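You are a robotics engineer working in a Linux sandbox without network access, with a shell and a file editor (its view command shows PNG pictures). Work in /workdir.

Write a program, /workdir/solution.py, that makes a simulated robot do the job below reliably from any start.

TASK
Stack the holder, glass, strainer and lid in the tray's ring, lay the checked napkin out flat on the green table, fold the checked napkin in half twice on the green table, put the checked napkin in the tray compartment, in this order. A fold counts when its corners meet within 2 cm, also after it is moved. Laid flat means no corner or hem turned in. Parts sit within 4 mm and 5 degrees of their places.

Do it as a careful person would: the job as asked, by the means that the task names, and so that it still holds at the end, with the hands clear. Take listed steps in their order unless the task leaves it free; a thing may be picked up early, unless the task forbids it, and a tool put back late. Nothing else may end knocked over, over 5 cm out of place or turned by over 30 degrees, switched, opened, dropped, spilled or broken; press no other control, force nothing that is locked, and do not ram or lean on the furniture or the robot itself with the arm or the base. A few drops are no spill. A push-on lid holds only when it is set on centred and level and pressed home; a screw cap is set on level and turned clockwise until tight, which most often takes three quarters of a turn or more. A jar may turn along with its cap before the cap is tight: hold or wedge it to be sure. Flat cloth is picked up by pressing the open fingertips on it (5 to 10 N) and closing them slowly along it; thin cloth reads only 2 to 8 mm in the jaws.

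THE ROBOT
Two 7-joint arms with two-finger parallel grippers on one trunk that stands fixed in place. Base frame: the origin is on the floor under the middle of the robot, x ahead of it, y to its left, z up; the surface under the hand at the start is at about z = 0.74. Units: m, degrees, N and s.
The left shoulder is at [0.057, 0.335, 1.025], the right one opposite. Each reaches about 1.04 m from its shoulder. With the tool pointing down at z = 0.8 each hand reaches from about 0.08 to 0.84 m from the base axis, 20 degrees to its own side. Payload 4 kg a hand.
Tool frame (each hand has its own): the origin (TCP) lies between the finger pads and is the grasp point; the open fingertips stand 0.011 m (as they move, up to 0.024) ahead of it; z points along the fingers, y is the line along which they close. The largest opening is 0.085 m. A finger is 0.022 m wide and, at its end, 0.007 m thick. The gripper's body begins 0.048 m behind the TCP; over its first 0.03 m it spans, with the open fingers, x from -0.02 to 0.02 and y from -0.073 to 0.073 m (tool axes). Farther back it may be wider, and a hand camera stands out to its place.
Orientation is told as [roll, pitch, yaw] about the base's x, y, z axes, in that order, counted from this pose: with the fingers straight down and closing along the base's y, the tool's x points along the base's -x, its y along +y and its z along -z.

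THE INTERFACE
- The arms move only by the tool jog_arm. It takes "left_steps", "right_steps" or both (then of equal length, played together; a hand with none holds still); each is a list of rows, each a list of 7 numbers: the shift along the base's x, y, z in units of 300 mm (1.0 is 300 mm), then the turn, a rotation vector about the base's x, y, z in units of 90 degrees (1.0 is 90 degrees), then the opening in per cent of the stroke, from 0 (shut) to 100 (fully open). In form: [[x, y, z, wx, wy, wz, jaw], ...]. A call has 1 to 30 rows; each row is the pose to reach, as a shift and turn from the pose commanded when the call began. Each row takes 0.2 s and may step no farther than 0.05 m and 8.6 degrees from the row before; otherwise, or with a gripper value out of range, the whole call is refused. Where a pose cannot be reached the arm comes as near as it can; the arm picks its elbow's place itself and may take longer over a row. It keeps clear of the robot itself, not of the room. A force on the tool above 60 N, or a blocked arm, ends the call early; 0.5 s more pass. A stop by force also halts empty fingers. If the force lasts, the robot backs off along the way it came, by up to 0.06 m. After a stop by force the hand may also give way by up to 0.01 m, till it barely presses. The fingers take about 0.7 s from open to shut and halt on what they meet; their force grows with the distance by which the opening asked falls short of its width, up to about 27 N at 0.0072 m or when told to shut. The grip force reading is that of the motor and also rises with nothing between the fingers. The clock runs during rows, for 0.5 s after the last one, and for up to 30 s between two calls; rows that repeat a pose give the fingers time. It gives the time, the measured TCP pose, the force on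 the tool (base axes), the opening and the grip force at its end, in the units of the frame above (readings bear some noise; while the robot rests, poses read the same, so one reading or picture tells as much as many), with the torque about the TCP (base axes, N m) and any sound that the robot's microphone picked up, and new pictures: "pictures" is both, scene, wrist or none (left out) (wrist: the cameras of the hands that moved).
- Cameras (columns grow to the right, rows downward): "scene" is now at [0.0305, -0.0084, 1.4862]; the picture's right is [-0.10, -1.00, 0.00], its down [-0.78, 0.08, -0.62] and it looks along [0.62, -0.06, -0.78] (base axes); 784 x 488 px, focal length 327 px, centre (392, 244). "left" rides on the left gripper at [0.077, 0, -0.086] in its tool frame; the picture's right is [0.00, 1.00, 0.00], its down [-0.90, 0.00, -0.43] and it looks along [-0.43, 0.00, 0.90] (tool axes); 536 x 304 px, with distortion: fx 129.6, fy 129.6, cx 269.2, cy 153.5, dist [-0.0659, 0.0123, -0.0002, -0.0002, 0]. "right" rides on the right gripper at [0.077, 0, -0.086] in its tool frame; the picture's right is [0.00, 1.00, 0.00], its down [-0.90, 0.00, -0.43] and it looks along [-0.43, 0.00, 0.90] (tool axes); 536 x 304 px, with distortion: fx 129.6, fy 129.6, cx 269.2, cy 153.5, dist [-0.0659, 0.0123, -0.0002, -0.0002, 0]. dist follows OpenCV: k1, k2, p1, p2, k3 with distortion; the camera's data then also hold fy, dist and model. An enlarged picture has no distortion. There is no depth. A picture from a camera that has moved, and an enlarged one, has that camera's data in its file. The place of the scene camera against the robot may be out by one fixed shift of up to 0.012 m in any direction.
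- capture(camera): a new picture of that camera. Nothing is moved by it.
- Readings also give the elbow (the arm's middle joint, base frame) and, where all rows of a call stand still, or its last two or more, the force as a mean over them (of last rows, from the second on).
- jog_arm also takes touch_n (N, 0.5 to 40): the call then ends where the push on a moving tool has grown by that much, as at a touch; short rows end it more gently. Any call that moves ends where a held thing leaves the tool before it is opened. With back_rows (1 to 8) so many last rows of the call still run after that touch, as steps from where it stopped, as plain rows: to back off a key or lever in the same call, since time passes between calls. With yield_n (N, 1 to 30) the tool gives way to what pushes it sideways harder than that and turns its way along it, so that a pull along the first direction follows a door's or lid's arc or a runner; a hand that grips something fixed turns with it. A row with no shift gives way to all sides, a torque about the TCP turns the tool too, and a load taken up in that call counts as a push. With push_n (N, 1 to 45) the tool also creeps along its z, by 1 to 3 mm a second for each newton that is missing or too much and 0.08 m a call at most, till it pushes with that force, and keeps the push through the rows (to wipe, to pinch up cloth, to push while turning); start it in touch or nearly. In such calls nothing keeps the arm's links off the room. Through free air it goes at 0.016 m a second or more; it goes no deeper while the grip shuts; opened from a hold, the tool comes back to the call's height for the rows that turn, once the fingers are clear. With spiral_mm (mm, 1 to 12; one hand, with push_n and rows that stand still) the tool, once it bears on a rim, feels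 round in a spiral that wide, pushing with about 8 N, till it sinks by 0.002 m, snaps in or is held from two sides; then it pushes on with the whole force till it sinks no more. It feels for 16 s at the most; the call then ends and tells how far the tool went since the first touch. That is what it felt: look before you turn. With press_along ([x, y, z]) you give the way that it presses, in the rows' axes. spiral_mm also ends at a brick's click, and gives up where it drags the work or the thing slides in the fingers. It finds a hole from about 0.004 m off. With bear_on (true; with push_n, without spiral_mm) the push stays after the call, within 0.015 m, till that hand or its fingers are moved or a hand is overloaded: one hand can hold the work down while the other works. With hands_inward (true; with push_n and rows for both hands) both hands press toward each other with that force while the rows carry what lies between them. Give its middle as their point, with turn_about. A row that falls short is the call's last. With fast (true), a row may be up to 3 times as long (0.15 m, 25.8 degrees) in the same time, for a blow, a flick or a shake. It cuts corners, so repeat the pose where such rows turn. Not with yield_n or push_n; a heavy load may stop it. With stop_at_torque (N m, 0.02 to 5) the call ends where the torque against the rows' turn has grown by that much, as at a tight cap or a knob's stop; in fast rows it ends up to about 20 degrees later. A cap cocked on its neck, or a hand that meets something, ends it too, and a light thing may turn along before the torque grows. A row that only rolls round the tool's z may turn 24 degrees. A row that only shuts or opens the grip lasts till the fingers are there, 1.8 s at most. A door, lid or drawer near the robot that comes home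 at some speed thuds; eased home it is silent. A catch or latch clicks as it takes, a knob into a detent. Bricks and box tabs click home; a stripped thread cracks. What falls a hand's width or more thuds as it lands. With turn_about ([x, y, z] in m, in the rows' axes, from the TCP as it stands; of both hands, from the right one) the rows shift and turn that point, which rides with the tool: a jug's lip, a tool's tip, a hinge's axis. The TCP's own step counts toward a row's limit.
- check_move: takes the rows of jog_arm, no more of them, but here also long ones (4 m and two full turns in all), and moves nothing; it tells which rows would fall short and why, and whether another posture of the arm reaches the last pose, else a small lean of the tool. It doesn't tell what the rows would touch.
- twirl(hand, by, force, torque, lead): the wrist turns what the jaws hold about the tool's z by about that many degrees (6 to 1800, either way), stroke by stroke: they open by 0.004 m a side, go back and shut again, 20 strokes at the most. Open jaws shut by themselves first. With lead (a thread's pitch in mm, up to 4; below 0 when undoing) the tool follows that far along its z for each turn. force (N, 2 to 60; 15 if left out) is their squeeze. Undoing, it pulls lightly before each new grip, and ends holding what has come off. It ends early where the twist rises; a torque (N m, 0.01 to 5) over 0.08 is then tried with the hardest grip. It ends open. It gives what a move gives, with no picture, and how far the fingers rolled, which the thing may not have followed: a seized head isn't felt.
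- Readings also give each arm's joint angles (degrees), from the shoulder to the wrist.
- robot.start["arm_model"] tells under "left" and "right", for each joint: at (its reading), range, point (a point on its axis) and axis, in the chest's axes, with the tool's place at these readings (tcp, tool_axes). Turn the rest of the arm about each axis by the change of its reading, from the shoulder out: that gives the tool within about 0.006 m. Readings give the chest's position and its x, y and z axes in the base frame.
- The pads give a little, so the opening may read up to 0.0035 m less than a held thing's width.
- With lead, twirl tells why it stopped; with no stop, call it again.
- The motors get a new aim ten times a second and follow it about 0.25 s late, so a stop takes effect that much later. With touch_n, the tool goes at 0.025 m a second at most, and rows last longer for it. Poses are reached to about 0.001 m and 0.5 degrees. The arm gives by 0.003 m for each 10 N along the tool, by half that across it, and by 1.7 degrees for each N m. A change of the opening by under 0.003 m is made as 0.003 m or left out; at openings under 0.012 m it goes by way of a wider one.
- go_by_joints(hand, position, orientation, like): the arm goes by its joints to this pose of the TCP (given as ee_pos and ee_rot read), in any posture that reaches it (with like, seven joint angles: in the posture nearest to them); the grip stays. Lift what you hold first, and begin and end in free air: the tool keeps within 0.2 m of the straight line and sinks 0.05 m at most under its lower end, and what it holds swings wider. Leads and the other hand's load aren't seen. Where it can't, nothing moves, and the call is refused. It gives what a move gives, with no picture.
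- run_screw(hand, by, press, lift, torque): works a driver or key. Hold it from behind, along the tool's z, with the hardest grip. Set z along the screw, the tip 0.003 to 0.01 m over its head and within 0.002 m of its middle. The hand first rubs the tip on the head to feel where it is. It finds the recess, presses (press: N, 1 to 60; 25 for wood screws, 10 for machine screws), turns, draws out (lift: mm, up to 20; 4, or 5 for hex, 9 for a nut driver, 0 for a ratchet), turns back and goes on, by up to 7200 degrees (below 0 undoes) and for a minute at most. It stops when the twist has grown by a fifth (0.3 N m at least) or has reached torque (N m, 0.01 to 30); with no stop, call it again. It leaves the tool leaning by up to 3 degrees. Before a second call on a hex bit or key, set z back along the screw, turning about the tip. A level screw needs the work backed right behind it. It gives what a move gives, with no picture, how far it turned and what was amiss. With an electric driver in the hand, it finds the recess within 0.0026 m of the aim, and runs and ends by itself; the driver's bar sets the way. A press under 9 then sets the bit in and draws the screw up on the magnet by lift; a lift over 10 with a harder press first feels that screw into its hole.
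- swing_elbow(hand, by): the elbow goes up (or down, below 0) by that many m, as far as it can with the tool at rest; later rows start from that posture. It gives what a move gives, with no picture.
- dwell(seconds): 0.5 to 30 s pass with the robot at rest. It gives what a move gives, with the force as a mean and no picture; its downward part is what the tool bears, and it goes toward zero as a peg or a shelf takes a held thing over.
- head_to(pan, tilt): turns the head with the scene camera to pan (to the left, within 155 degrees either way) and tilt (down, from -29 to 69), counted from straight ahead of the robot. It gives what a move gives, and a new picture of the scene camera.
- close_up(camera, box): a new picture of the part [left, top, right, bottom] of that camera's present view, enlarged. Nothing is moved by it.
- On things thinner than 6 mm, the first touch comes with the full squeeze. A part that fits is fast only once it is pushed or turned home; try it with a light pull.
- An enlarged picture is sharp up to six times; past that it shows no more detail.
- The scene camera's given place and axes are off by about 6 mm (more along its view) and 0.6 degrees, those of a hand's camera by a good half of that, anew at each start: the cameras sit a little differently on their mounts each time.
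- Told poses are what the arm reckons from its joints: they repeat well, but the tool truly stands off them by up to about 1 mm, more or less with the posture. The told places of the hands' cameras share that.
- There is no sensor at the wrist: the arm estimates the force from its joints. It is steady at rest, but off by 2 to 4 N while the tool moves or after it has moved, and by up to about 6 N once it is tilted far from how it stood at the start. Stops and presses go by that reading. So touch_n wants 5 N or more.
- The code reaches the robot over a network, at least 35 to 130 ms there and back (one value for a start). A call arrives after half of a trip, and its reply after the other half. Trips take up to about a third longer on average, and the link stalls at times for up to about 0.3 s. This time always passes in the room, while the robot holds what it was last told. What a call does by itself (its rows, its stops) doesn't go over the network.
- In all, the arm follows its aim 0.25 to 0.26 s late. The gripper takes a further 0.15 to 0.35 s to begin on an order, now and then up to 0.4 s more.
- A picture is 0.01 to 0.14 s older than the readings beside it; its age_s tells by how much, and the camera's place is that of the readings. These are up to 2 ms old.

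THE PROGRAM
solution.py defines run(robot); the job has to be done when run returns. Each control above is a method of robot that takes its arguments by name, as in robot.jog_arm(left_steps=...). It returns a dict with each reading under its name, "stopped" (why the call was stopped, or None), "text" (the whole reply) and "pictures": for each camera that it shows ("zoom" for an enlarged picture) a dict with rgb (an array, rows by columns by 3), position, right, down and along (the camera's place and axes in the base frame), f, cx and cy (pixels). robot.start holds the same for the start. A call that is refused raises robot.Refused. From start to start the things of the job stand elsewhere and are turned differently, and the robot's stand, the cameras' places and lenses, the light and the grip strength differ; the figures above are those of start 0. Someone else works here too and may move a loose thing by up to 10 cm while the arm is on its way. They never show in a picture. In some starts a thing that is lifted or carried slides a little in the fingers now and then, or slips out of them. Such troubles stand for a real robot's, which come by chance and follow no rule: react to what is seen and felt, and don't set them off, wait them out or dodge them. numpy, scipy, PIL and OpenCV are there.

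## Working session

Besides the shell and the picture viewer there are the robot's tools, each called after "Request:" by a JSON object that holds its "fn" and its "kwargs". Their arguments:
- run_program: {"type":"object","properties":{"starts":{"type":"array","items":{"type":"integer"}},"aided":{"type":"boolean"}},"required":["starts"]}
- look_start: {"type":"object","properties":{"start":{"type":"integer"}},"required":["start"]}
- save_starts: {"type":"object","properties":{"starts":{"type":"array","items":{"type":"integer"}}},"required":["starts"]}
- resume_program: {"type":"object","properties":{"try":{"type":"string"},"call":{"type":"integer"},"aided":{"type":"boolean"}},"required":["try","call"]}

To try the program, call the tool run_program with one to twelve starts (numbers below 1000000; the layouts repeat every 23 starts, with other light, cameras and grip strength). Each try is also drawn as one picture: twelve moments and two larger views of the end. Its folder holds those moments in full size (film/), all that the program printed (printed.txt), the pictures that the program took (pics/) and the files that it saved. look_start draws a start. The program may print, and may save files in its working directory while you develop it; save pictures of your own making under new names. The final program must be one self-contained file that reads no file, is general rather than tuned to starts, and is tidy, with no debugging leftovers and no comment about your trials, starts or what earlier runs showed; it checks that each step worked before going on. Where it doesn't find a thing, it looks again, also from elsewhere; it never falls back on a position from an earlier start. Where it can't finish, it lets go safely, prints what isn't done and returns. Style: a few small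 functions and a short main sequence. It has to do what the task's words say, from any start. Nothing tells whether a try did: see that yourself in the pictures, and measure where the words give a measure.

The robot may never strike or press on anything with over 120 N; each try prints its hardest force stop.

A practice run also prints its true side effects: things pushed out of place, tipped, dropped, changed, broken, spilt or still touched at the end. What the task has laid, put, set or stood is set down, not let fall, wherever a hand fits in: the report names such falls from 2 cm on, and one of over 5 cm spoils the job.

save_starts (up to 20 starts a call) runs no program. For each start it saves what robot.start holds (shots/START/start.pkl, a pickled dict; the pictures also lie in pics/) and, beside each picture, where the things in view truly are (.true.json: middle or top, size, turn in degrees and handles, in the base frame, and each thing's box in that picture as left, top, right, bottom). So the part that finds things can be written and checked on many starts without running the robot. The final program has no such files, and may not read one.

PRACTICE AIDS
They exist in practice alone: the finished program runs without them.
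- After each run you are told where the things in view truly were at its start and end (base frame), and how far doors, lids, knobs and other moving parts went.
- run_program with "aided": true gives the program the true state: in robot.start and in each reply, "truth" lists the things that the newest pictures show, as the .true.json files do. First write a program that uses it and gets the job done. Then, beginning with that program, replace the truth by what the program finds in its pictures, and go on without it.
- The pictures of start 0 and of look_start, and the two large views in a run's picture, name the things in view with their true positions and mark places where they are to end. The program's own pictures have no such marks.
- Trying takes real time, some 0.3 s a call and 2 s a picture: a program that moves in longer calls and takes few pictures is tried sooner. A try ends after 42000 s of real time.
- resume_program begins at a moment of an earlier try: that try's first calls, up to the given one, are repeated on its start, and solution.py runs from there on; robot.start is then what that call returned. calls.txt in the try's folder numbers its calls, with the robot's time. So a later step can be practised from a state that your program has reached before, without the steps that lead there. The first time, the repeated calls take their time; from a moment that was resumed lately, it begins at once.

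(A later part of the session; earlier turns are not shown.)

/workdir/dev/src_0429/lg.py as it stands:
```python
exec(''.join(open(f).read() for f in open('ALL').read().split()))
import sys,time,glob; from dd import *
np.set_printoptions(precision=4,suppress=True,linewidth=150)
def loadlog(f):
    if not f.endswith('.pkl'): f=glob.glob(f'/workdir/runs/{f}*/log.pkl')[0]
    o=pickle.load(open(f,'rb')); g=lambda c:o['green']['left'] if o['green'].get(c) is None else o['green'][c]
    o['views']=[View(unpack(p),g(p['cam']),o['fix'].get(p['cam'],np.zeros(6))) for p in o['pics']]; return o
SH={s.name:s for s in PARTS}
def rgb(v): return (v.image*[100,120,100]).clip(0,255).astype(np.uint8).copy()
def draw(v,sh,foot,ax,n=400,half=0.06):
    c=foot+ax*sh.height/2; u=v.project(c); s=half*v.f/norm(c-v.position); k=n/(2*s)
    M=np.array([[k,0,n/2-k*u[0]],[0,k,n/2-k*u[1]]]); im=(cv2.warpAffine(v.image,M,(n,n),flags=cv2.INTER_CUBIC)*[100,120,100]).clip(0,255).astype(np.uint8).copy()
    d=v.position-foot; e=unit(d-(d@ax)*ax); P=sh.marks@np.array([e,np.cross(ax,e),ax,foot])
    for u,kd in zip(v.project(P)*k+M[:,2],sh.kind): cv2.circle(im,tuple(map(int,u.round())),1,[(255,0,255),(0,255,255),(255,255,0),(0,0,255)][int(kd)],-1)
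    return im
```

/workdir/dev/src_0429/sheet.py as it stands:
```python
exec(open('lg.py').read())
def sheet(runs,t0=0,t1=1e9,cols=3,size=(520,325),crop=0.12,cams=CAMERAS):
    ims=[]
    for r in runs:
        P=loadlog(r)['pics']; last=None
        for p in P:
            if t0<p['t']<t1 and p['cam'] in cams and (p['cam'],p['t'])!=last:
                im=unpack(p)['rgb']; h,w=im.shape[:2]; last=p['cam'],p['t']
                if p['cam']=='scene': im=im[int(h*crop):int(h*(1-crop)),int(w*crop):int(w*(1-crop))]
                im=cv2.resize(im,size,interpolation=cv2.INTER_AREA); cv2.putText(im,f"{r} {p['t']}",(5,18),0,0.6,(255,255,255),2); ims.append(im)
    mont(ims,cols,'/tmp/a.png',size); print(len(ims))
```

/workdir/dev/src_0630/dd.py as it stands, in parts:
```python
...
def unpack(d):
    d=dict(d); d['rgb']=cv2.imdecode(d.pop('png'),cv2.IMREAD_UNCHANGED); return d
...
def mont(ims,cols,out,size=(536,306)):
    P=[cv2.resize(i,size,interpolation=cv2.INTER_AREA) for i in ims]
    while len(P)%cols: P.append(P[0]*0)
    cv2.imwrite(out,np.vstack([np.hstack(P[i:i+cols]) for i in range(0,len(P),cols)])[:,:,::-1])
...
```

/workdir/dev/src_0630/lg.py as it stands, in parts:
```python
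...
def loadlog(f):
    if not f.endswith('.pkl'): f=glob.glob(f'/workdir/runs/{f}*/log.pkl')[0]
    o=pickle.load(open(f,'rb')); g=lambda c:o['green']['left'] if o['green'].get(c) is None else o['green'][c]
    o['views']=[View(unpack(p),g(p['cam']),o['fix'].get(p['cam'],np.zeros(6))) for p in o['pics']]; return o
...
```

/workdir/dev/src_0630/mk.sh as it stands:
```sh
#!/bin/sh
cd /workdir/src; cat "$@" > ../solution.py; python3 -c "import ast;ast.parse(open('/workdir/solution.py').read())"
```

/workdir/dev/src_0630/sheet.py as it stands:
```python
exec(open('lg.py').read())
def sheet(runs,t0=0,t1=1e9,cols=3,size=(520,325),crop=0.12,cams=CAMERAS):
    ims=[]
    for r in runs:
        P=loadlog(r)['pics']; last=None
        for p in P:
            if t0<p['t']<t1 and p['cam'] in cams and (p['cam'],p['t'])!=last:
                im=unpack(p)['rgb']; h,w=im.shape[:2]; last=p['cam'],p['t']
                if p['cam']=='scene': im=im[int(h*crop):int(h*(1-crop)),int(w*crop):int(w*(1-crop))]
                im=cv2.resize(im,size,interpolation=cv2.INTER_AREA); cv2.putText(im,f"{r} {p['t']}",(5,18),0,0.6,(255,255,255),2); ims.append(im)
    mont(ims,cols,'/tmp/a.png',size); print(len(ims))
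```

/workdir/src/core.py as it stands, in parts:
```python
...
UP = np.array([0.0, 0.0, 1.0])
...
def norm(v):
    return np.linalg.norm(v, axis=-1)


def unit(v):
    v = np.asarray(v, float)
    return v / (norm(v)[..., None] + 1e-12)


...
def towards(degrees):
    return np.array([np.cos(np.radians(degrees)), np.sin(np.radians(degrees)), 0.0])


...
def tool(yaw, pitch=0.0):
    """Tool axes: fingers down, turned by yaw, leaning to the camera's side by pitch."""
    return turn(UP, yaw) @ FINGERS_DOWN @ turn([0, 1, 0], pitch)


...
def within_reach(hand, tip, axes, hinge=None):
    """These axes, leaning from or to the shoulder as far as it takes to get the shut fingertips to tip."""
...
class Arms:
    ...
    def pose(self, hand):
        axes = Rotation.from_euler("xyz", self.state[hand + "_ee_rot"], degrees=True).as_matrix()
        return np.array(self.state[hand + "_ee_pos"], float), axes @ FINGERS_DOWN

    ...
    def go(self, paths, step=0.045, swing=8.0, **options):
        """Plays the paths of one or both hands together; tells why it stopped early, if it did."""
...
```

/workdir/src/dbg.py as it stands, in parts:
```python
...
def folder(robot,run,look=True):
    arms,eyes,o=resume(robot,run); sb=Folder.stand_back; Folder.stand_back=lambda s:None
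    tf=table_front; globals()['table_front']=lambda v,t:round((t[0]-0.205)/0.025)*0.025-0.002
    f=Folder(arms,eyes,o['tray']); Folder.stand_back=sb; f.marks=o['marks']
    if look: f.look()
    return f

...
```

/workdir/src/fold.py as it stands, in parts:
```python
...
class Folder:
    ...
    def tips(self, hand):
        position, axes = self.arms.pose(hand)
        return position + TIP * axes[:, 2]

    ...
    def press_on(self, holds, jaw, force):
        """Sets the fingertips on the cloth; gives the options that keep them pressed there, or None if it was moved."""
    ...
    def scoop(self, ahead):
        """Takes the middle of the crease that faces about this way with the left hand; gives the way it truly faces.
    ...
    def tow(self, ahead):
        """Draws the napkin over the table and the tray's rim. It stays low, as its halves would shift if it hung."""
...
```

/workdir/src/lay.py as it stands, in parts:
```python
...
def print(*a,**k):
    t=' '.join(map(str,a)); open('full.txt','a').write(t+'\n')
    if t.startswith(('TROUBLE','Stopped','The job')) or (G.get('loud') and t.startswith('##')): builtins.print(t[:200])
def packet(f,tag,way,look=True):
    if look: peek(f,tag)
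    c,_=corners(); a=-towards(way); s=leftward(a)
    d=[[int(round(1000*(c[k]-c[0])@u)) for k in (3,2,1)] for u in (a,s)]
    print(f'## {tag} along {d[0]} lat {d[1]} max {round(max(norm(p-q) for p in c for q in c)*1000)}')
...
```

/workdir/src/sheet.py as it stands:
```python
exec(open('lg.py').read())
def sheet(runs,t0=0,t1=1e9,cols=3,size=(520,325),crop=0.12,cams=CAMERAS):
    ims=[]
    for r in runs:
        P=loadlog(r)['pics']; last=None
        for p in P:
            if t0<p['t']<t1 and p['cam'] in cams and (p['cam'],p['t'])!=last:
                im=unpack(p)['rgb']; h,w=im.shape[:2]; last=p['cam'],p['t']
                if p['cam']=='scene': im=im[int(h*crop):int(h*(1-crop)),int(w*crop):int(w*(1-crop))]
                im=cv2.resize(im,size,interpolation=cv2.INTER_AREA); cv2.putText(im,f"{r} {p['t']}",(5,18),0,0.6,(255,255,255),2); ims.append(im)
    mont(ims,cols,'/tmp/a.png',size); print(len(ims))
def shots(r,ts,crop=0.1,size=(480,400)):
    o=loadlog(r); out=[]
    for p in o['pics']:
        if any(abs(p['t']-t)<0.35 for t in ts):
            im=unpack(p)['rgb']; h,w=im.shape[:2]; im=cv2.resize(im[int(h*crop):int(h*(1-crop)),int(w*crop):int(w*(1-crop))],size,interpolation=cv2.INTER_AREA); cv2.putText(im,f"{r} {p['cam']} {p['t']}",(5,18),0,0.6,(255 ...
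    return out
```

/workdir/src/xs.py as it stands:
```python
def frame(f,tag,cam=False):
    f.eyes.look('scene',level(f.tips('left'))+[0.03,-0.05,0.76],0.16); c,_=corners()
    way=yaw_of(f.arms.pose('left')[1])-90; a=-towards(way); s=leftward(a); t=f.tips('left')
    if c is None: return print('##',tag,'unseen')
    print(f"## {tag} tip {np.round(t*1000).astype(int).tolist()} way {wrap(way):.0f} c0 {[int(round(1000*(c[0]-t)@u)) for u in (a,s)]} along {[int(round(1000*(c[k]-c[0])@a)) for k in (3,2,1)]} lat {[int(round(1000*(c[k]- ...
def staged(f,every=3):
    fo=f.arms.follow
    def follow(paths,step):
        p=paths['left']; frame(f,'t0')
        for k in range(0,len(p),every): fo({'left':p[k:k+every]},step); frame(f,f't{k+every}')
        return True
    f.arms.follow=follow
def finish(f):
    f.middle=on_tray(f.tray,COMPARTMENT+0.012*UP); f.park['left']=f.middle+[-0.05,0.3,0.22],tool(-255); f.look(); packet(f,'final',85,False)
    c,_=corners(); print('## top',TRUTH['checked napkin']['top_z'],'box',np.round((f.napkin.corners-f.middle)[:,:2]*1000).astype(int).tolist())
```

View /tmp/a.png

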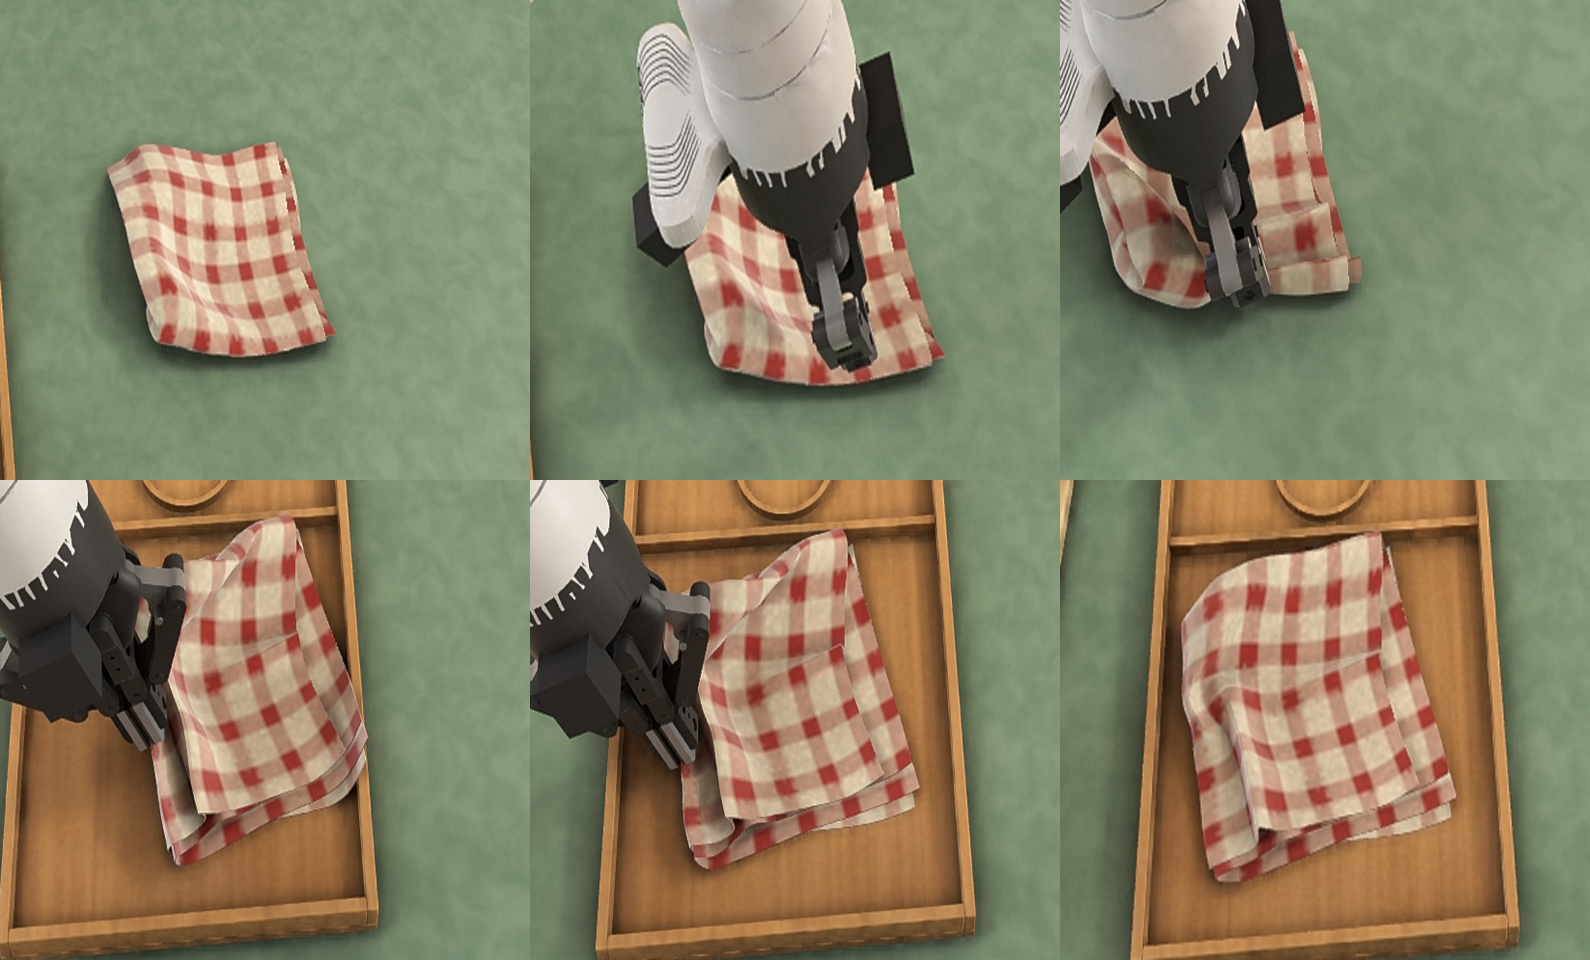

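```bash
cd /workdir/src; python3 - <<'EOF'
import glob,re
for d in sorted(glob.glob('/workdir/runs/08[89]_*')+glob.glob('/workdir/runs/09[01]_*')):
    L=open(d+'/full.txt').read().split('\n')
    i=[k for k,l in enumerate(L) if l.startswith('## fold2')]
    if not i: continue
    look=[l for l in L[:i[0]] if ' look true' in l][-1]
    lay=[l for l in L if l.startswith('## layout')][0][10:]
    fin=[l for l in L if l.startswith('## final')]
    print(d[-12:],re.sub("[{}':,]",'',lay)[:44].ljust(44),re.search(r'top ([\d.]+)',look).group(1),L[i[0]][9:].replace(',',''),'|',fin[0][9:].replace(',','') if fin else '')
EOF
```

```text
088_start208 1 roll 57 dx 0 side -25                      0.758 along [6 4 0] lat [4 8 0] max 10 | along [-5 -9 0] lat [5 1 -2] max 10
088_start209 2 roll 43 dx 0 side 25                       0.778 along [-20 55 2] lat [146 135 -3] max 151 | 
088_start210 3 roll 57 dx 2 side 25                       0.768 along [6 7 5] lat [-2 11 6] max 14 | along [3 1 2] lat [0 13 12] max 15
088_start214 7 roll 43 dx 0 side 0                        0.765 along [2 3 0] lat [0 0 3] max 5 | along [0 -4 -4] lat [1 7 9] max 10
088_start215 8 roll 57 dx 0 side 25                       0.771 along [65 63 61] lat [17 30 21] max 70 | along [18 15 -1] lat [9 30 21] max 34
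088_start216 9 roll 43 dx 2 side -25                      0.755 along [8 10 9] lat [1 9 4] max 14 | along [2 2 0] lat [1 10 9] max 11
088_start219 12 roll 57 dx 2 side 0                       0.765 along [12 10 7] lat [1 8 -1] max 13 | along [5 1 -30] lat [1 13 -6] max 36
088_start220 13 roll 43 dx 2 side 0                       0.772 along [13 19 17] lat [5 10 10] max 22 | along [9 14 0] lat [6 10 5] max 18
088_start221 14 roll 43 dx 0 side -25                     0.766 along [13 13 9] lat [5 13 1] max 18 | along [3 3 0] lat [2 12 4] max 13
088_start222 15 roll 57 dx 0 side 0                       0.768 along [16 17 12] lat [8 20 7] max 26 | along [7 3 1] lat [11 24 14] max 25
088_start223 16 roll 43 dx 2 side 25                      0.762 along [10 12 9] lat [3 11 1] max 17 | along [6 4 5] lat [3 13 5] max 14
088_start225 18 roll 57 dx 2 side -25                     0.761 along [3 1 3] lat [-4 7 4] max 12 | along [1 -3 -1] lat [-1 10 9] max 12
089_start231 1 mode rot first 1                           0.758 along [4 4 5] lat [0 5 4] max 8 | along [0 -1 -60] lat [0 14 -5] max 62
089_start232 2 mode in8 first 0                           0.757 along [12 11 14] lat [1 4 3] max 15 | along [7 3 6] lat [0 7 7] max 10
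089_start233 3 mode in8 first 3                           0.775 along [12 17 15] lat [-1 -7 10] max 18 | along [1 -2 -22] lat [-2 -2 0] max 24
089_start237 7 mode in5 first 0                           0.759 along [8 10 10] lat [5 5 3] max 12 | along [5 2 -9] lat [1 7 6] max 15
089_start238 8 mode in8 first 1                           0.756 along [8 10 11] lat [-1 4 -2] max 12 | along [3 3 -33] lat [-1 12 4] max 37
089_start239 9 mode rot first 2                           0.762 along [14 14 15] lat [5 9 1] max 17 | along [10 7 8] lat [6 15 11] max 16
089_start242 12 mode in5 first 3                          0.759 along [3 15 16] lat [-4 9 5] max 18 | along [2 9 9] lat [-2 9 8] max 18
089_start243 13 mode in5 first 2                          0.76 along [5 17 18] lat [1 10 6] max 20 | along [3 5 7] lat [0 12 11] max 14
089_start244 14 mode rot first 0                          0.758 along [9 11 10] lat [0 13 6] max 17 | along [6 7 6] lat [1 15 13] max 16
089_start245 15 mode in5 first 1                          0.764 along [8 10 12] lat [-4 -4 -1] max 12 | along [-5 -3 -29] lat [-3 5 10] max 31
089_start246 16 mode in8 first 2                          0.758 along [11 11 14] lat [2 2 0] max 15 | along [8 5 -13] lat [1 8 7] max 22
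089_start248 18 mode rot first 3                          0.757 along [2 1 0] lat [2 7 5] max 8 | along [2 -2 -2] lat [5 15 16] max 17
090_start254 1 prof P1 mode rot                           0.759 along [13 14 13] lat [11 14 12] max 20 | along [4 -1 1] lat [10 17 16] max 17
090_start255 2 prof P2 mode in8                           0.77 along [14 14 17] lat [0 -7 6] max 18 | along [5 0 2] lat [-2 -3 3] max 9
090_start256 3 prof P2 mode rot                           0.757 along [10 13 10] lat [5 13 4] max 18 | along [6 2 3] lat [6 17 11] max 18
090_start260 7 prof P1 mode in8                           0.759 along [13 17 17] lat [7 14 10] max 22 | along [4 3 5] lat [6 15 14] max 16
090_start261 8 prof P2 mode rot                           0.756 along [2 1 5] lat [-2 1 0] max 6 | along [0 -4 0] lat [0 7 9] max 10
090_start262 9 prof P1 mode in8                           0.759 along [10 18 19] lat [5 17 11] max 25 | along [6 2 5] lat [6 20 18] max 20
090_start265 12 prof P1 mode rot                          0.769 along [15 18 15] lat [6 15 8] max 24 | along [7 4 6] lat [5 16 13] max 17
090_start266 13 prof P1 mode in8                          0.765 along [12 18 18] lat [-2 4 20] max 28 | along [8 19 0] lat [-1 5 9] max 19
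090_start267 14 prof P1 mode in8                          0.76 along [8 19 20] lat [1 7 5] max 21 | along [3 5 7] lat [1 13 14] max 16
090_start268 15 prof P1 mode rot                          0.763 along [16 18 16] lat [9 18 12] max 26 | along [7 3 5] lat [11 22 18] max 23
090_start269 16 prof P2 mode in8                          0.757 along [12 12 15] lat [4 8 6] max 16 | along [5 1 6] lat [3 11 12] max 14
090_start271 18 prof P1 mode rot                          0.757 along [11 10 10] lat [6 10 11] max 15 | along [3 -2 -2] lat [7 14 15] max 16
091_start277 1 mode in8 jaw 50 len 22                     0.758 along [2 4 5] lat [0 4 2] max 7 | along [1 -3 0] lat [2 12 12] max 13
091_start278 2 mode rot jaw 44 len 22                     0.776 along [20 60 27] lat [133 95 22] max 134 | 
091_start279 3 mode rot jaw 50 len 19                     0.757 along [8 6 3] lat [5 7 6] max 10 | along [4 -2 -2] lat [9 15 14] max 15
091_start283 7 mode base jaw 44 len 22                    0.756 along [4 4 1] lat [1 8 2] max 9 | along [3 -2 -1] lat [3 11 10] max 11
091_start284 8 mode rot jaw 50 len 22                     0.77 along [4 2 2] lat [1 15 8] max 15 | along [-2 -11 -22] lat [2 18 1] max 22
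091_start285 9 mode in8 jaw 44 len 19                     0.758 along [13 17 17] lat [4 13 8] max 22 | along [5 0 4] lat [7 19 16] max 19
091_start288 12 mode base jaw 50 len 19                   0.765 along [8 13 10] lat [-3 1 -4] max 13 | along [3 0 4] lat [-3 9 10] max 14
091_start289 13 mode base jaw 44 len 19                   0.755 along [-2 288 284] lat [-2 -13 -13] max 290 | 
091_start290 14 mode in8 jaw 44 len 22                    0.756 along [10 9 9] lat [0 4 -2] max 12 | along [5 -1 2] lat [2 8 7] max 9
091_start291 15 mode base jaw 50 len 22                   0.777 along [7 5 8] lat [4 13 10] max 15 | along [3 -2 -4] lat [8 23 28] max 29
091_start292 16 mode rot jaw 44 len 19                    0.759 along [4 0 1] lat [8 10 8] max 10 | along [1 -6 -5] lat [11 16 16] max 17
091_start294 18 mode in8 jaw 50 len 19                    0.762 along [9 6 7] lat [-1 1 -1] max 9 | along [2 -6 -3] lat [4 9 10] max 11
```

```bash
cd /workdir/src; python3 - <<'EOF'
from sheet import *
import glob
ims=[]
for d in sorted(glob.glob('/workdir/runs/091_*')):
    r=d.split('/')[-1]; o=loadlog(r); t=open(d+'/full.txt').read()
    if '## final' not in t: continue
    N=[n for n in o['notes'] if n['tag']=='look']
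    for n in N[-2:]:
        p=unpack(o['pics'][n['n']-1]); im=p['rgb']; c=n['corners'].mean(0)
        v=c-np.array(p['position']); u=np.array([v@np.array(p['right']),v@np.array(p['down'])])/(v@np.array(p['along']))*p['f']+[p['cx'],p['cy']]
        s=int(0.125*p['f']/np.linalg.norm(v)); x,y=u.astype(int); im=cv2.copyMakeBorder(im,200,200,200,200,0)[y+200-s:y+200+s,x+200-s:x+200+s]
        im=cv2.resize(im,(300,300),interpolation=cv2.INTER_CUBIC); cv2.putText(im,r[-3:]+' '+t.split("'mode': '")[1][:3],(5,18),0,0.6,(255,255,255),2); ims.append(im)
mont(ims[0::2][:5]+ims[1::2][:5]+ims[0::2][5:]+ims[1::2][5:],5,'/tmp/a.png',(300,300))
EOF
```

```text
(no output)
```

View /tmp/a.png

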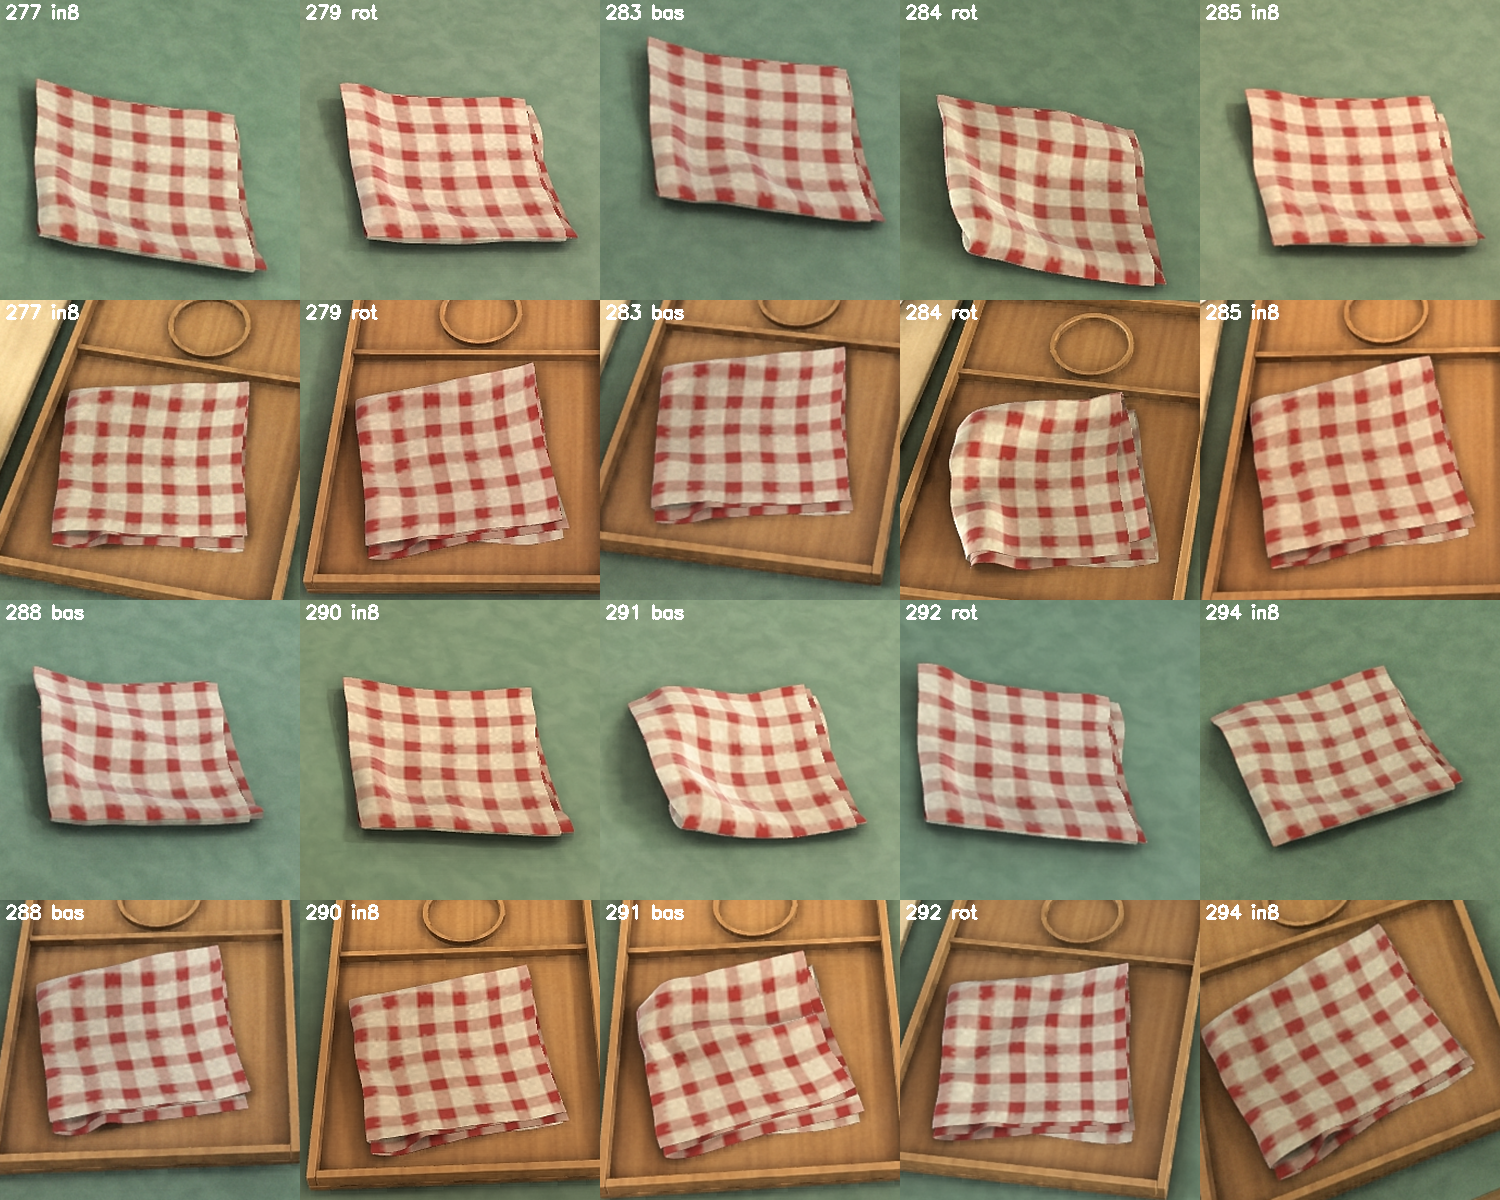

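```bash
cd /workdir/src; cat >> xs.py <<'EOF'
def state(f,tag,way=180):
    f.look(); packet(f,tag+f" top {TRUTH['checked napkin']['top_z']}",way,False)
def pat(f,a,b,jaw=0,force=6,slide=None):
    c=f.napkin.corners; p=c[0]+a*unit(c[3]-c[0])+b*unit(c[1]-c[0])
    holds={'left':(p,within_reach('left',p+0.04*UP,tool(-90),towards(180)))}
    pressing=f.press_on(holds,jaw,force); f.arms.go({'left':[()]*3},**pressing)
    if slide is not None: f.arms.go({'left':[(f.arms.pose('left')[0]+slide,)]},step=0.006,**pressing)
EOF
cat > xe.py <<'EOF'
def dev(robot):
    G['loud']=1; f=folder(robot,'091_start291'); packet(f,'fold2',180,False)
    pat(f,0.02,0.02); state(f,'pat')
    if TRUTH['checked napkin']['top_z']>0.762: pat(f,0.05,0.02); state(f,'pat2')
    ahead=f.scoop(towards(180)); staged(f); f.tow(ahead); finish(f)
EOF
./mk.sh $(cat ALL) dbg.py lay.py xs.py xe.py
```

```text
(no output)
```

Request:
{"fn": "resume_program", "kwargs": {"try": "091_start291", "call": 83, "aided": true}}

```text
start 291: the program ran to its end; ended at 205 s after 61 calls; force stops 0; side effects: none; picture: runs/093_start291/film.png
truly, at the start (base frame, m): glass holder middle [0.69, 0.277, 0.781], turned -94.0 degrees; tea glass middle [0.608, 0.27, 0.795], turned 1.0 degrees; tea strainer middle [0.516, 0.293, 0.783], turned -94.0 degrees; strainer lid middle [0.441, 0.298, 0.766], turned -94.0 degrees; checked napkin middle [0.603, -0.328, 0.752], its own corners [[0.53, -0.214, 0.74], [0.406, -0.346, 0.741], [0.685, -0.437, 0.741], [0.799, -0.302, 0.741]], 57% lying open; green table top [0.715, -0.04, 0.74], turned -90.0 degrees; tray compartment top [0.528, 0.045, 0.746], turned -90.0 degrees; narrow board middle [0.571, 0.29, 0.746], turned -94.0 degrees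; tea tray middle [0.58, 0.045, 0.75], turned -90.0 degrees
truly, at the end (base frame, m): glass holder middle [0.69, 0.277, 0.781], turned -94.0 degrees; tea glass middle [0.608, 0.27, 0.795], turned 1.0 degrees; tea strainer middle [0.516, 0.293, 0.783], turned -94.0 degrees; strainer lid middle [0.441, 0.298, 0.766], turned -94.0 degrees; checked napkin middle [0.525, 0.058, 0.751], its own corners [[0.45, -0.027, 0.747], [0.468, -0.007, 0.755], [0.471, -0.031, 0.751], [0.458, -0.033, 0.749]], 26% lying open; green table top [0.715, -0.04, 0.74], turned -90.0 degrees; tray compartment top [0.527, 0.045, 0.746], turned -90.0 degrees; narrow board middle [0.571, 0.29, 0.746], turned -94.0 degrees; tea tray middle [0.58, 0.045, 0.75], turned -90.0 degrees
## fold2 along [7, 5, 8] lat [4, 13, 10] max 15
## pat top 0.77 along [7, 5, 8] lat [4, 14, 10] max 15
## pat2 top 0.771 along [7, 5, 7] lat [5, 14, 10] max 15
## t0 tip [600, -269, 747] way 179 c0 [139, -60] along [8, 5, -1] lat [5, 14, 12] z [1, 4, 6, 8]
## t3 tip [567, -263, 750] way 179 c0 [143, -64] along [7, 5, -16] lat [5, 15, 14] z [1, 4, 7, 10]
## t6 tip [524, -239, 750] way 167 c0 [142, -66] along [7, 5, -16] lat [5, 14, 14] z [1, 4, 7, 10]
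## t9 tip [502, -192, 752] way 151 c0 [140, -69] along [7, 5, -17] lat [5, 14, 14] z [1, 4, 7, 10]
## t12 tip [491, -144, 780] way 136 c0 [135, -55] along [6, 4, -18] lat [5, 14, 13] z [1, 4, 5, 10]
## t15 tip [489, -91, 800] way 121 c0 [119, -54] along [8, 4, -18] lat [5, 15, 13] z [1, 4, 5, 10]
## t18 tip [490, -40, 801] way 110 c0 [129, -54] along [7, 4, -17] lat [5, 14, 14] z [1, 3, 4, 10]
## t21 tip [495, 10, 791] way 101 c0 [129, -60] along [7, 5, -14] lat [5, 16, 14] z [1, 1, 3, 15]
## t24 tip [503, 68, 775] way 94 c0 [134, -61] along [3, 2, -12] lat [9, 21, 18] z [27, 33, 32, 17]
## t27 tip [510, 113, 758] way 90 c0 [150, -61] along [5, 3, -21] lat [8, 21, 18] z [7, 9, 11, 15]
## final along [5, 2, -21] lat [8, 21, 16] max 28
## top 0.776 box [[-90, 79], [-81, -72], [90, -50], [59, 94]]
```

```bash
cd /workdir/src; python3 - <<'EOF'
from sheet import *
o=loadlog('093_start291'); print([(k,p['cam'],p['t']) for k,p in enumerate(o['pics'])])
o1=loadlog('091_start291'); print([(k,p['cam'],p['t']) for k,p in enumerate(o1['pics'])][-12:])
def c(o,k,x0,y0,x1,y1):
    im=unpack(o['pics'][k])['rgb']; h,w=im.shape[:2]; return cv2.resize(im[int(y0*h):int(y1*h),int(x0*w):int(x1*w)],(530,420),interpolation=cv2.INTER_CUBIC)
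n=len(o1['pics'])
mont([c(o1,n-8,.1,0,.9,1),c(o1,n-5,.1,.2,.9,1),c(o1,n-4,.1,0,.9,1),c(o,3,.3,.1,.75,.65),c(o,5,.3,.1,.75,.65),c(o,6,0,0,1,1),c(o,8,.3,.1,.75,.65),c(o,16,.2,.1,.8,.9),c(o,-1,.3,.25,.7,.75)],3,'/tmp/a.png',(530,420))
EOF
```

```text
[(0, 'scene', 129.2), (1, 'scene', 129.2), (2, 'scene', 138.0), (3, 'scene', 148.1), (4, 'scene', 155.6), (5, 'scene', 165.8), (6, 'left', 173.5), (7, 'scene', 174.9), (8, 'scene', 186.0), (9, 'scene', 186.0), (10, 'scene', 188.1), (11, 'scene', 189.4), (12, 'scene', 190.9), (13, 'scene', 192.4), (14, 'scene', 193.7), (15, 'scene', 195.1), (16, 'scene', 196.4), (17, 'scene', 197.7), (18, 'scene', 199.0), (19, 'scene', 205.0)]
[(18, 'scene', 60.7), (19, 'scene', 67.3), (20, 'scene', 69.9), (21, 'scene', 86.1), (22, 'left', 90.2), (23, 'right', 90.2), (24, 'scene', 91.5), (25, 'scene', 102.4), (26, 'scene', 104.3), (27, 'scene', 128.1), (28, 'left', 135.8), (29, 'scene', 156.4)]
```

View /tmp/a.png

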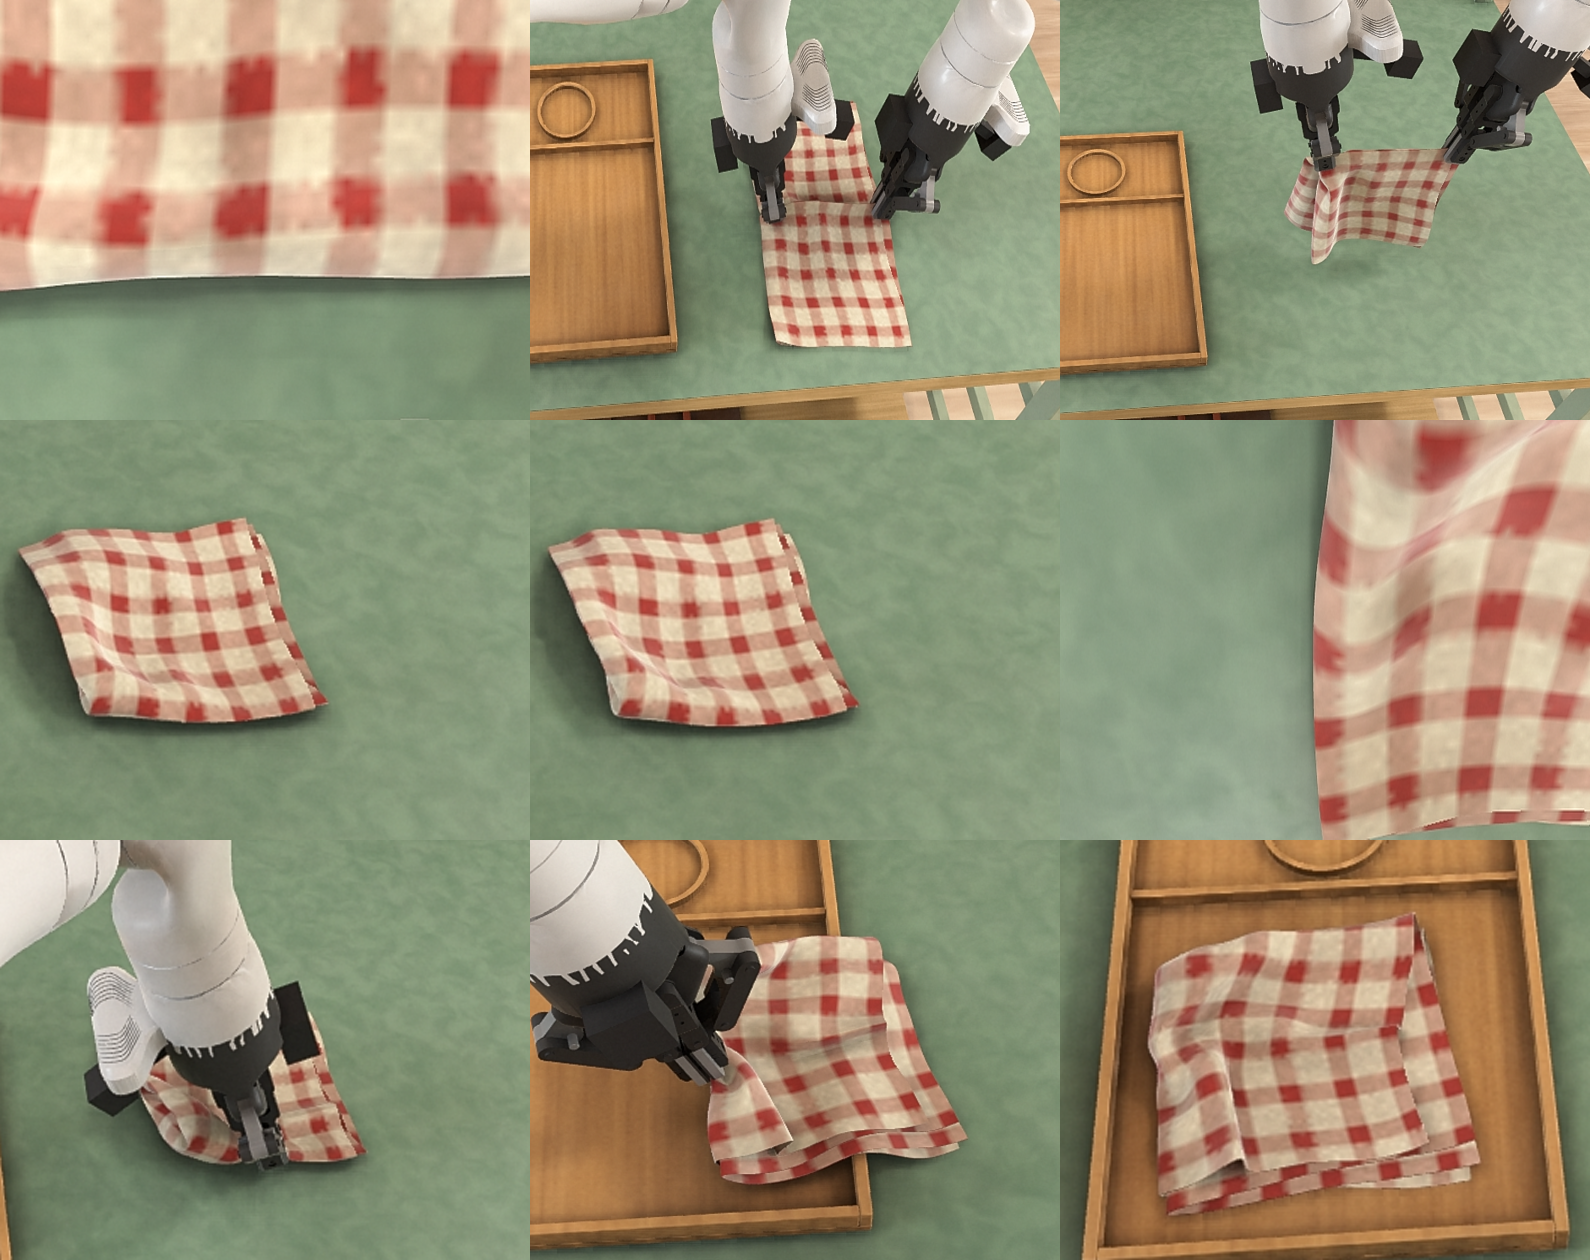

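```bash
cd /workdir/src; python3 - <<'EOF'
from sheet import *
import glob,re
rows=[]
for d in sorted(glob.glob('/workdir/runs/08[89]_*')+glob.glob('/workdir/runs/09[01]_*')):
    L=open(d+'/full.txt').read().split('\n')
    i=[k for k,l in enumerate(L) if l.startswith('## fold2')]
    if not i or int(L[i[0]].split('max')[1])>75: continue
    top=float(re.search(r'top ([\d.]+)',[l for l in L[:i[0]] if ' look true' in l][-1]).group(1))
    r=d.split('/')[-1]
    try: o=loadlog(r)
    except Exception as e: continue
    n=[n for n in o['notes'] if n['tag']=='hang'][-1]; p=unpack(o['pics'][n['n']-1])
    pin=[l for l in L[:i[0]] if ' pinch ' in l][-1]; gr=[l for l in L[:i[0]] if 'grips' in l][-1]
    e=eval([l for l in L[:i[0]] if ' sight ' in l][-1].split('ends')[1]); c=np.array([*(np.array(e[0])*0.7+np.array(e[1])*0.3),0.83])
    v=c-np.array(p['position']); u=np.array([v@np.array(p['right']),v@np.array(p['down'])])/(v@np.array(p['along']))*p['f']+[p['cx'],p['cy']]
    s=int(0.115*p['f']/np.linalg.norm(v)); x,y=u.astype(int); im=cv2.copyMakeBorder(p['rgb'],200,200,200,200,0)[y+200-s:y+200+s,x+200-s:x+200+s]
    im=cv2.resize(im,(200,200),interpolation=cv2.INTER_AREA); cv2.putText(im,f"{r[-3:]} {round(top*1000-740)}",(5,18),0,0.6,(255,255,0),2)
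    rows.append((top,im)); 
    tr=[l for l in L[:i[0]] if 'trace' in l][-3:]
    print(r[-3:],round(top*1000-740),pin.split('True')[1].replace('0.00',''),gr.split('grips')[1].replace('0.00',''),round(1000*np.linalg.norm(np.subtract(*e))))
rows.sort(key=lambda x:-x[0]); mont([r[1] for r in rows[:16]+rows[-16:]],8,'/tmp/a.png',(200,200))
EOF
```

```text
208 18  [(24, 42.1, 6.2), (52, 11.8, 5.0)] drift [-0.1, -0.7]  [(24, 42.3), (48, 11.0)] 161
210 28  [(36, 5.8, 4.9), (52, 9.0, 4.5)] drift [0.5, 0.8]  [(36, 5.6), (52, 8.8)] 160
214 25  [(21, 37.5, 4.9), (27, 42.1, 4.2)] drift [1.3, 1.0]  [(21, 37.4), (27, 41.6)] 161
215 31  [(2, 7.9, 6.6), (36, 10.2, 4.0)] drift [0.3, -0.7]  [(2, 7.6), (32, 9.8)] 161
216 15  [(49, 4.7, 4.6), (57, 6.2, 2.4)] drift [0.7, 0.4]  [(24, 27.5), (57, 5.7)] 160
219 25  [(49, 5.2, 6.9), (35, 26.8, 6.7)] drift [1.5, 0.9]  [(24, 26.9), (35, 27.4)] 161
220 32  [(73, 10.6, 3.5), (46, 4.4, 3.6)] drift [-0.4, 0.1]  [(21, 33.0), (38, 3.6)] 164
221 26  [(24, 41.8, 6.7), (59, 5.8, 5.4)] drift [0.9, 1.0]  [(24, 40.7), (29, 40.7)] 160
222 28  [(28, 21.8, 6.3), (48, 5.4, 6.7)] drift [1.5, 1.3]  [(28, 21.8), (48, 5.1)] 162
223 22  [(53, 4.2, 5.6), (67, 3.4, 4.8)] drift [0.2, 2.3]  [(29, 22.0), (65, 1.8)] 161
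225 21  [(35, 10.5, 4.1), (32, 33.9, 3.4)] drift [0.6, 0.4]  [(32, 9.5), (29, 33.6)] 162
231 18  [(48, 6.3, 4.9), (31, 32.1, 7.4)] drift [0.0, -0.5]  [(39, 3.3), (31, 32.2)] 162
232 17  [(3, 27.4, 4.7), (22, 3.1, 2.3)] drift [1.2, 0.9]  [(22, 27.9), (22, 3.0)] 161
233 35  [(39, 5.5, 6.0), (16, 39.9, 4.3)] drift [0.8, 0.5]  [(16, 39.7), (16, 40.0)] 161
237 19  [(24, 39.5, 6.4), (18, 39.8, 5.8)] drift [0.4, 1.4]  [(24, 39.6), (18, 39.6)] 164
238 16  [(41, 7.7, 5.9), (2, 7.8, 3.7)] drift [-0.0, 0.8]  [(36, 7.4), (2, 7.7)] 161
239 22  [(28, 17.8, 6.5), (53, 10.2, 5.3)] drift [1.5, 0.8]  [(28, 17.7), (48, 8.8)] 162
242 19  [(23, 29.2, 5.2), (16, 30.4, 4.6)] drift [0.2, 1.0]  [(23, 28.9), (16, 29.4)] 162
243 20  [(35, 4.1, 5.0), (18, 19.9, 4.3)] drift [1.5, -0.2]  [(35, 3.7), (18, 19.8)] 162
244 18  [(31, 19.3, 4.5), (37, 19.8, 6.9)] drift [-0.9, 1.8]  [(27, 19.0), (31, 19.8)] 163
245 24  [(75, 15.4, 4.8), (15, 23.8, 6.0)] drift [0.2, 0.1]  [(24, 3.1), (15, 23.6)] 160
246 18  [(49, 4.2, 5.0), (2, 19.8, 1.2)] drift [0.6, -0.1]  [(4, 2.4), (2, 19.9)] 161
248 17  [(29, 23.9, 6.2), (36, 23.5, 5.2)] drift [0.2, 1.1]  [(29, 23.4), (36, 23.8)] 162
254 19  [(4, 6.0, 8.7), (47, 4.7, 3.9)] drift [0.6, 1.0]  [(36, 4.6), (29, 35.3)] 160
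255 30  [(19, 20.0, 5.0), (19, 19.9, 4.0)] drift [-0.4, 0.5]  [(19, 19.7), (19, 19.4)] 161
256 17  [(51, 6.7, 4.3), (62, 3.6, 5.3)] drift [0.4, 1.2]  [(43, 4.3), (59, 3.6)] 161
260 19  [(46, 5.7, 3.9), (15, 25.5, 4.8)] drift [1.4, 0.3]  [(34, 4.4), (15, 25.7)] 162
261 16  [(44, 6.3, 4.1), (32, 30.4, 3.8)] drift [0.6, -0.1]  [(4, 4.6), (32, 30.8)] 160
262 19  [(23, 42.7, 4.9), (16, 43.4, 3.2)] drift [1.0, 0.9]  [(23, 42.9), (16, 43.3)] 163
265 29  [(35, 12.2, 4.4), (67, 4.8, 7.5)] drift [0.4, 1.6]  [(32, 10.3), (29, 37.7)] 162
266 25  [(34, 11.5, 6.8), (19, 9.7, 4.7)] drift [1.3, 0.5]  [(3, 10.5), (19, 9.4)] 160
267 20  [(27, 31.3, 4.4), (15, 31.6, 4.1)] drift [1.1, 0.2]  [(23, 30.9), (15, 31.5)] 161
268 23  [(37, 7.9, 4.8), (44, 11.5, 5.0)] drift [-0.9, 0.8]  [(33, 7.9), (44, 10.9)] 162
269 17  [(68, 4.4, 6.9), (15, 31.9, 3.1)] drift [1.1, -0.0]  [(23, 31.3), (15, 31.5)] 161
271 17  [(28, 15.7, 5.4), (28, 40.7, 4.5)] drift [1.2, 0.1]  [(28, 15.3), (28, 40.7)] 161
277 18  [(24, 37.6, 4.2), (16, 38.6, 3.8)] drift [1.6, 0.8]  [(24, 38.1), (16, 39.0)] 161
279 17  [(35, 11.7, 4.2), (38, 7.9, 4.9)] drift [1.0, 0.6]  [(32, 10.7), (35, 7.9)] 161
283 16  [(32, 16.5, 5.1), (24, 40.1, 4.6)] drift [1.5, 1.0]  [(32, 16.7), (24, 40.9)] 164
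284 30  [(19, 40.7, 4.3), (51, 10.7, 6.5)] drift [-0.3, 1.0]  [(19, 40.3), (48, 9.1)] 161
285 18  [(23, 35.9, 5.5), (13, 36.1, 6.4)] drift [0.6, 0.9]  [(23, 35.8), (13, 35.5)] 159
288 25  [(44, 3.6, 4.6), (33, 34.8, 4.1)] drift [1.3, 0.1]  [(22, 34.8), (33, 34.2)] 160
290 16  [(46, 6.8, 5.3), (19, 19.5, 3.2)] drift [0.9, 0.6]  [(42, 5.9), (19, 19.8)] 161
291 37  [(21, 8.5, 6.2), (27, 40.7, 5.5)] drift [0.9, 0.3]  [(21, 8.4), (27, 40.5)] 159
292 19  [(52, 6.5, 6.6), (52, 3.9, 6.9)] drift [0.3, 0.6]  [(43, 4.2), (48, 2.9)] 161
294 22  [(51, 2.8, 6.5), (2, 22.7, 5.9)] drift [1.1, 0.4]  [(27, 22.4), (2, 23.3)] 162
```

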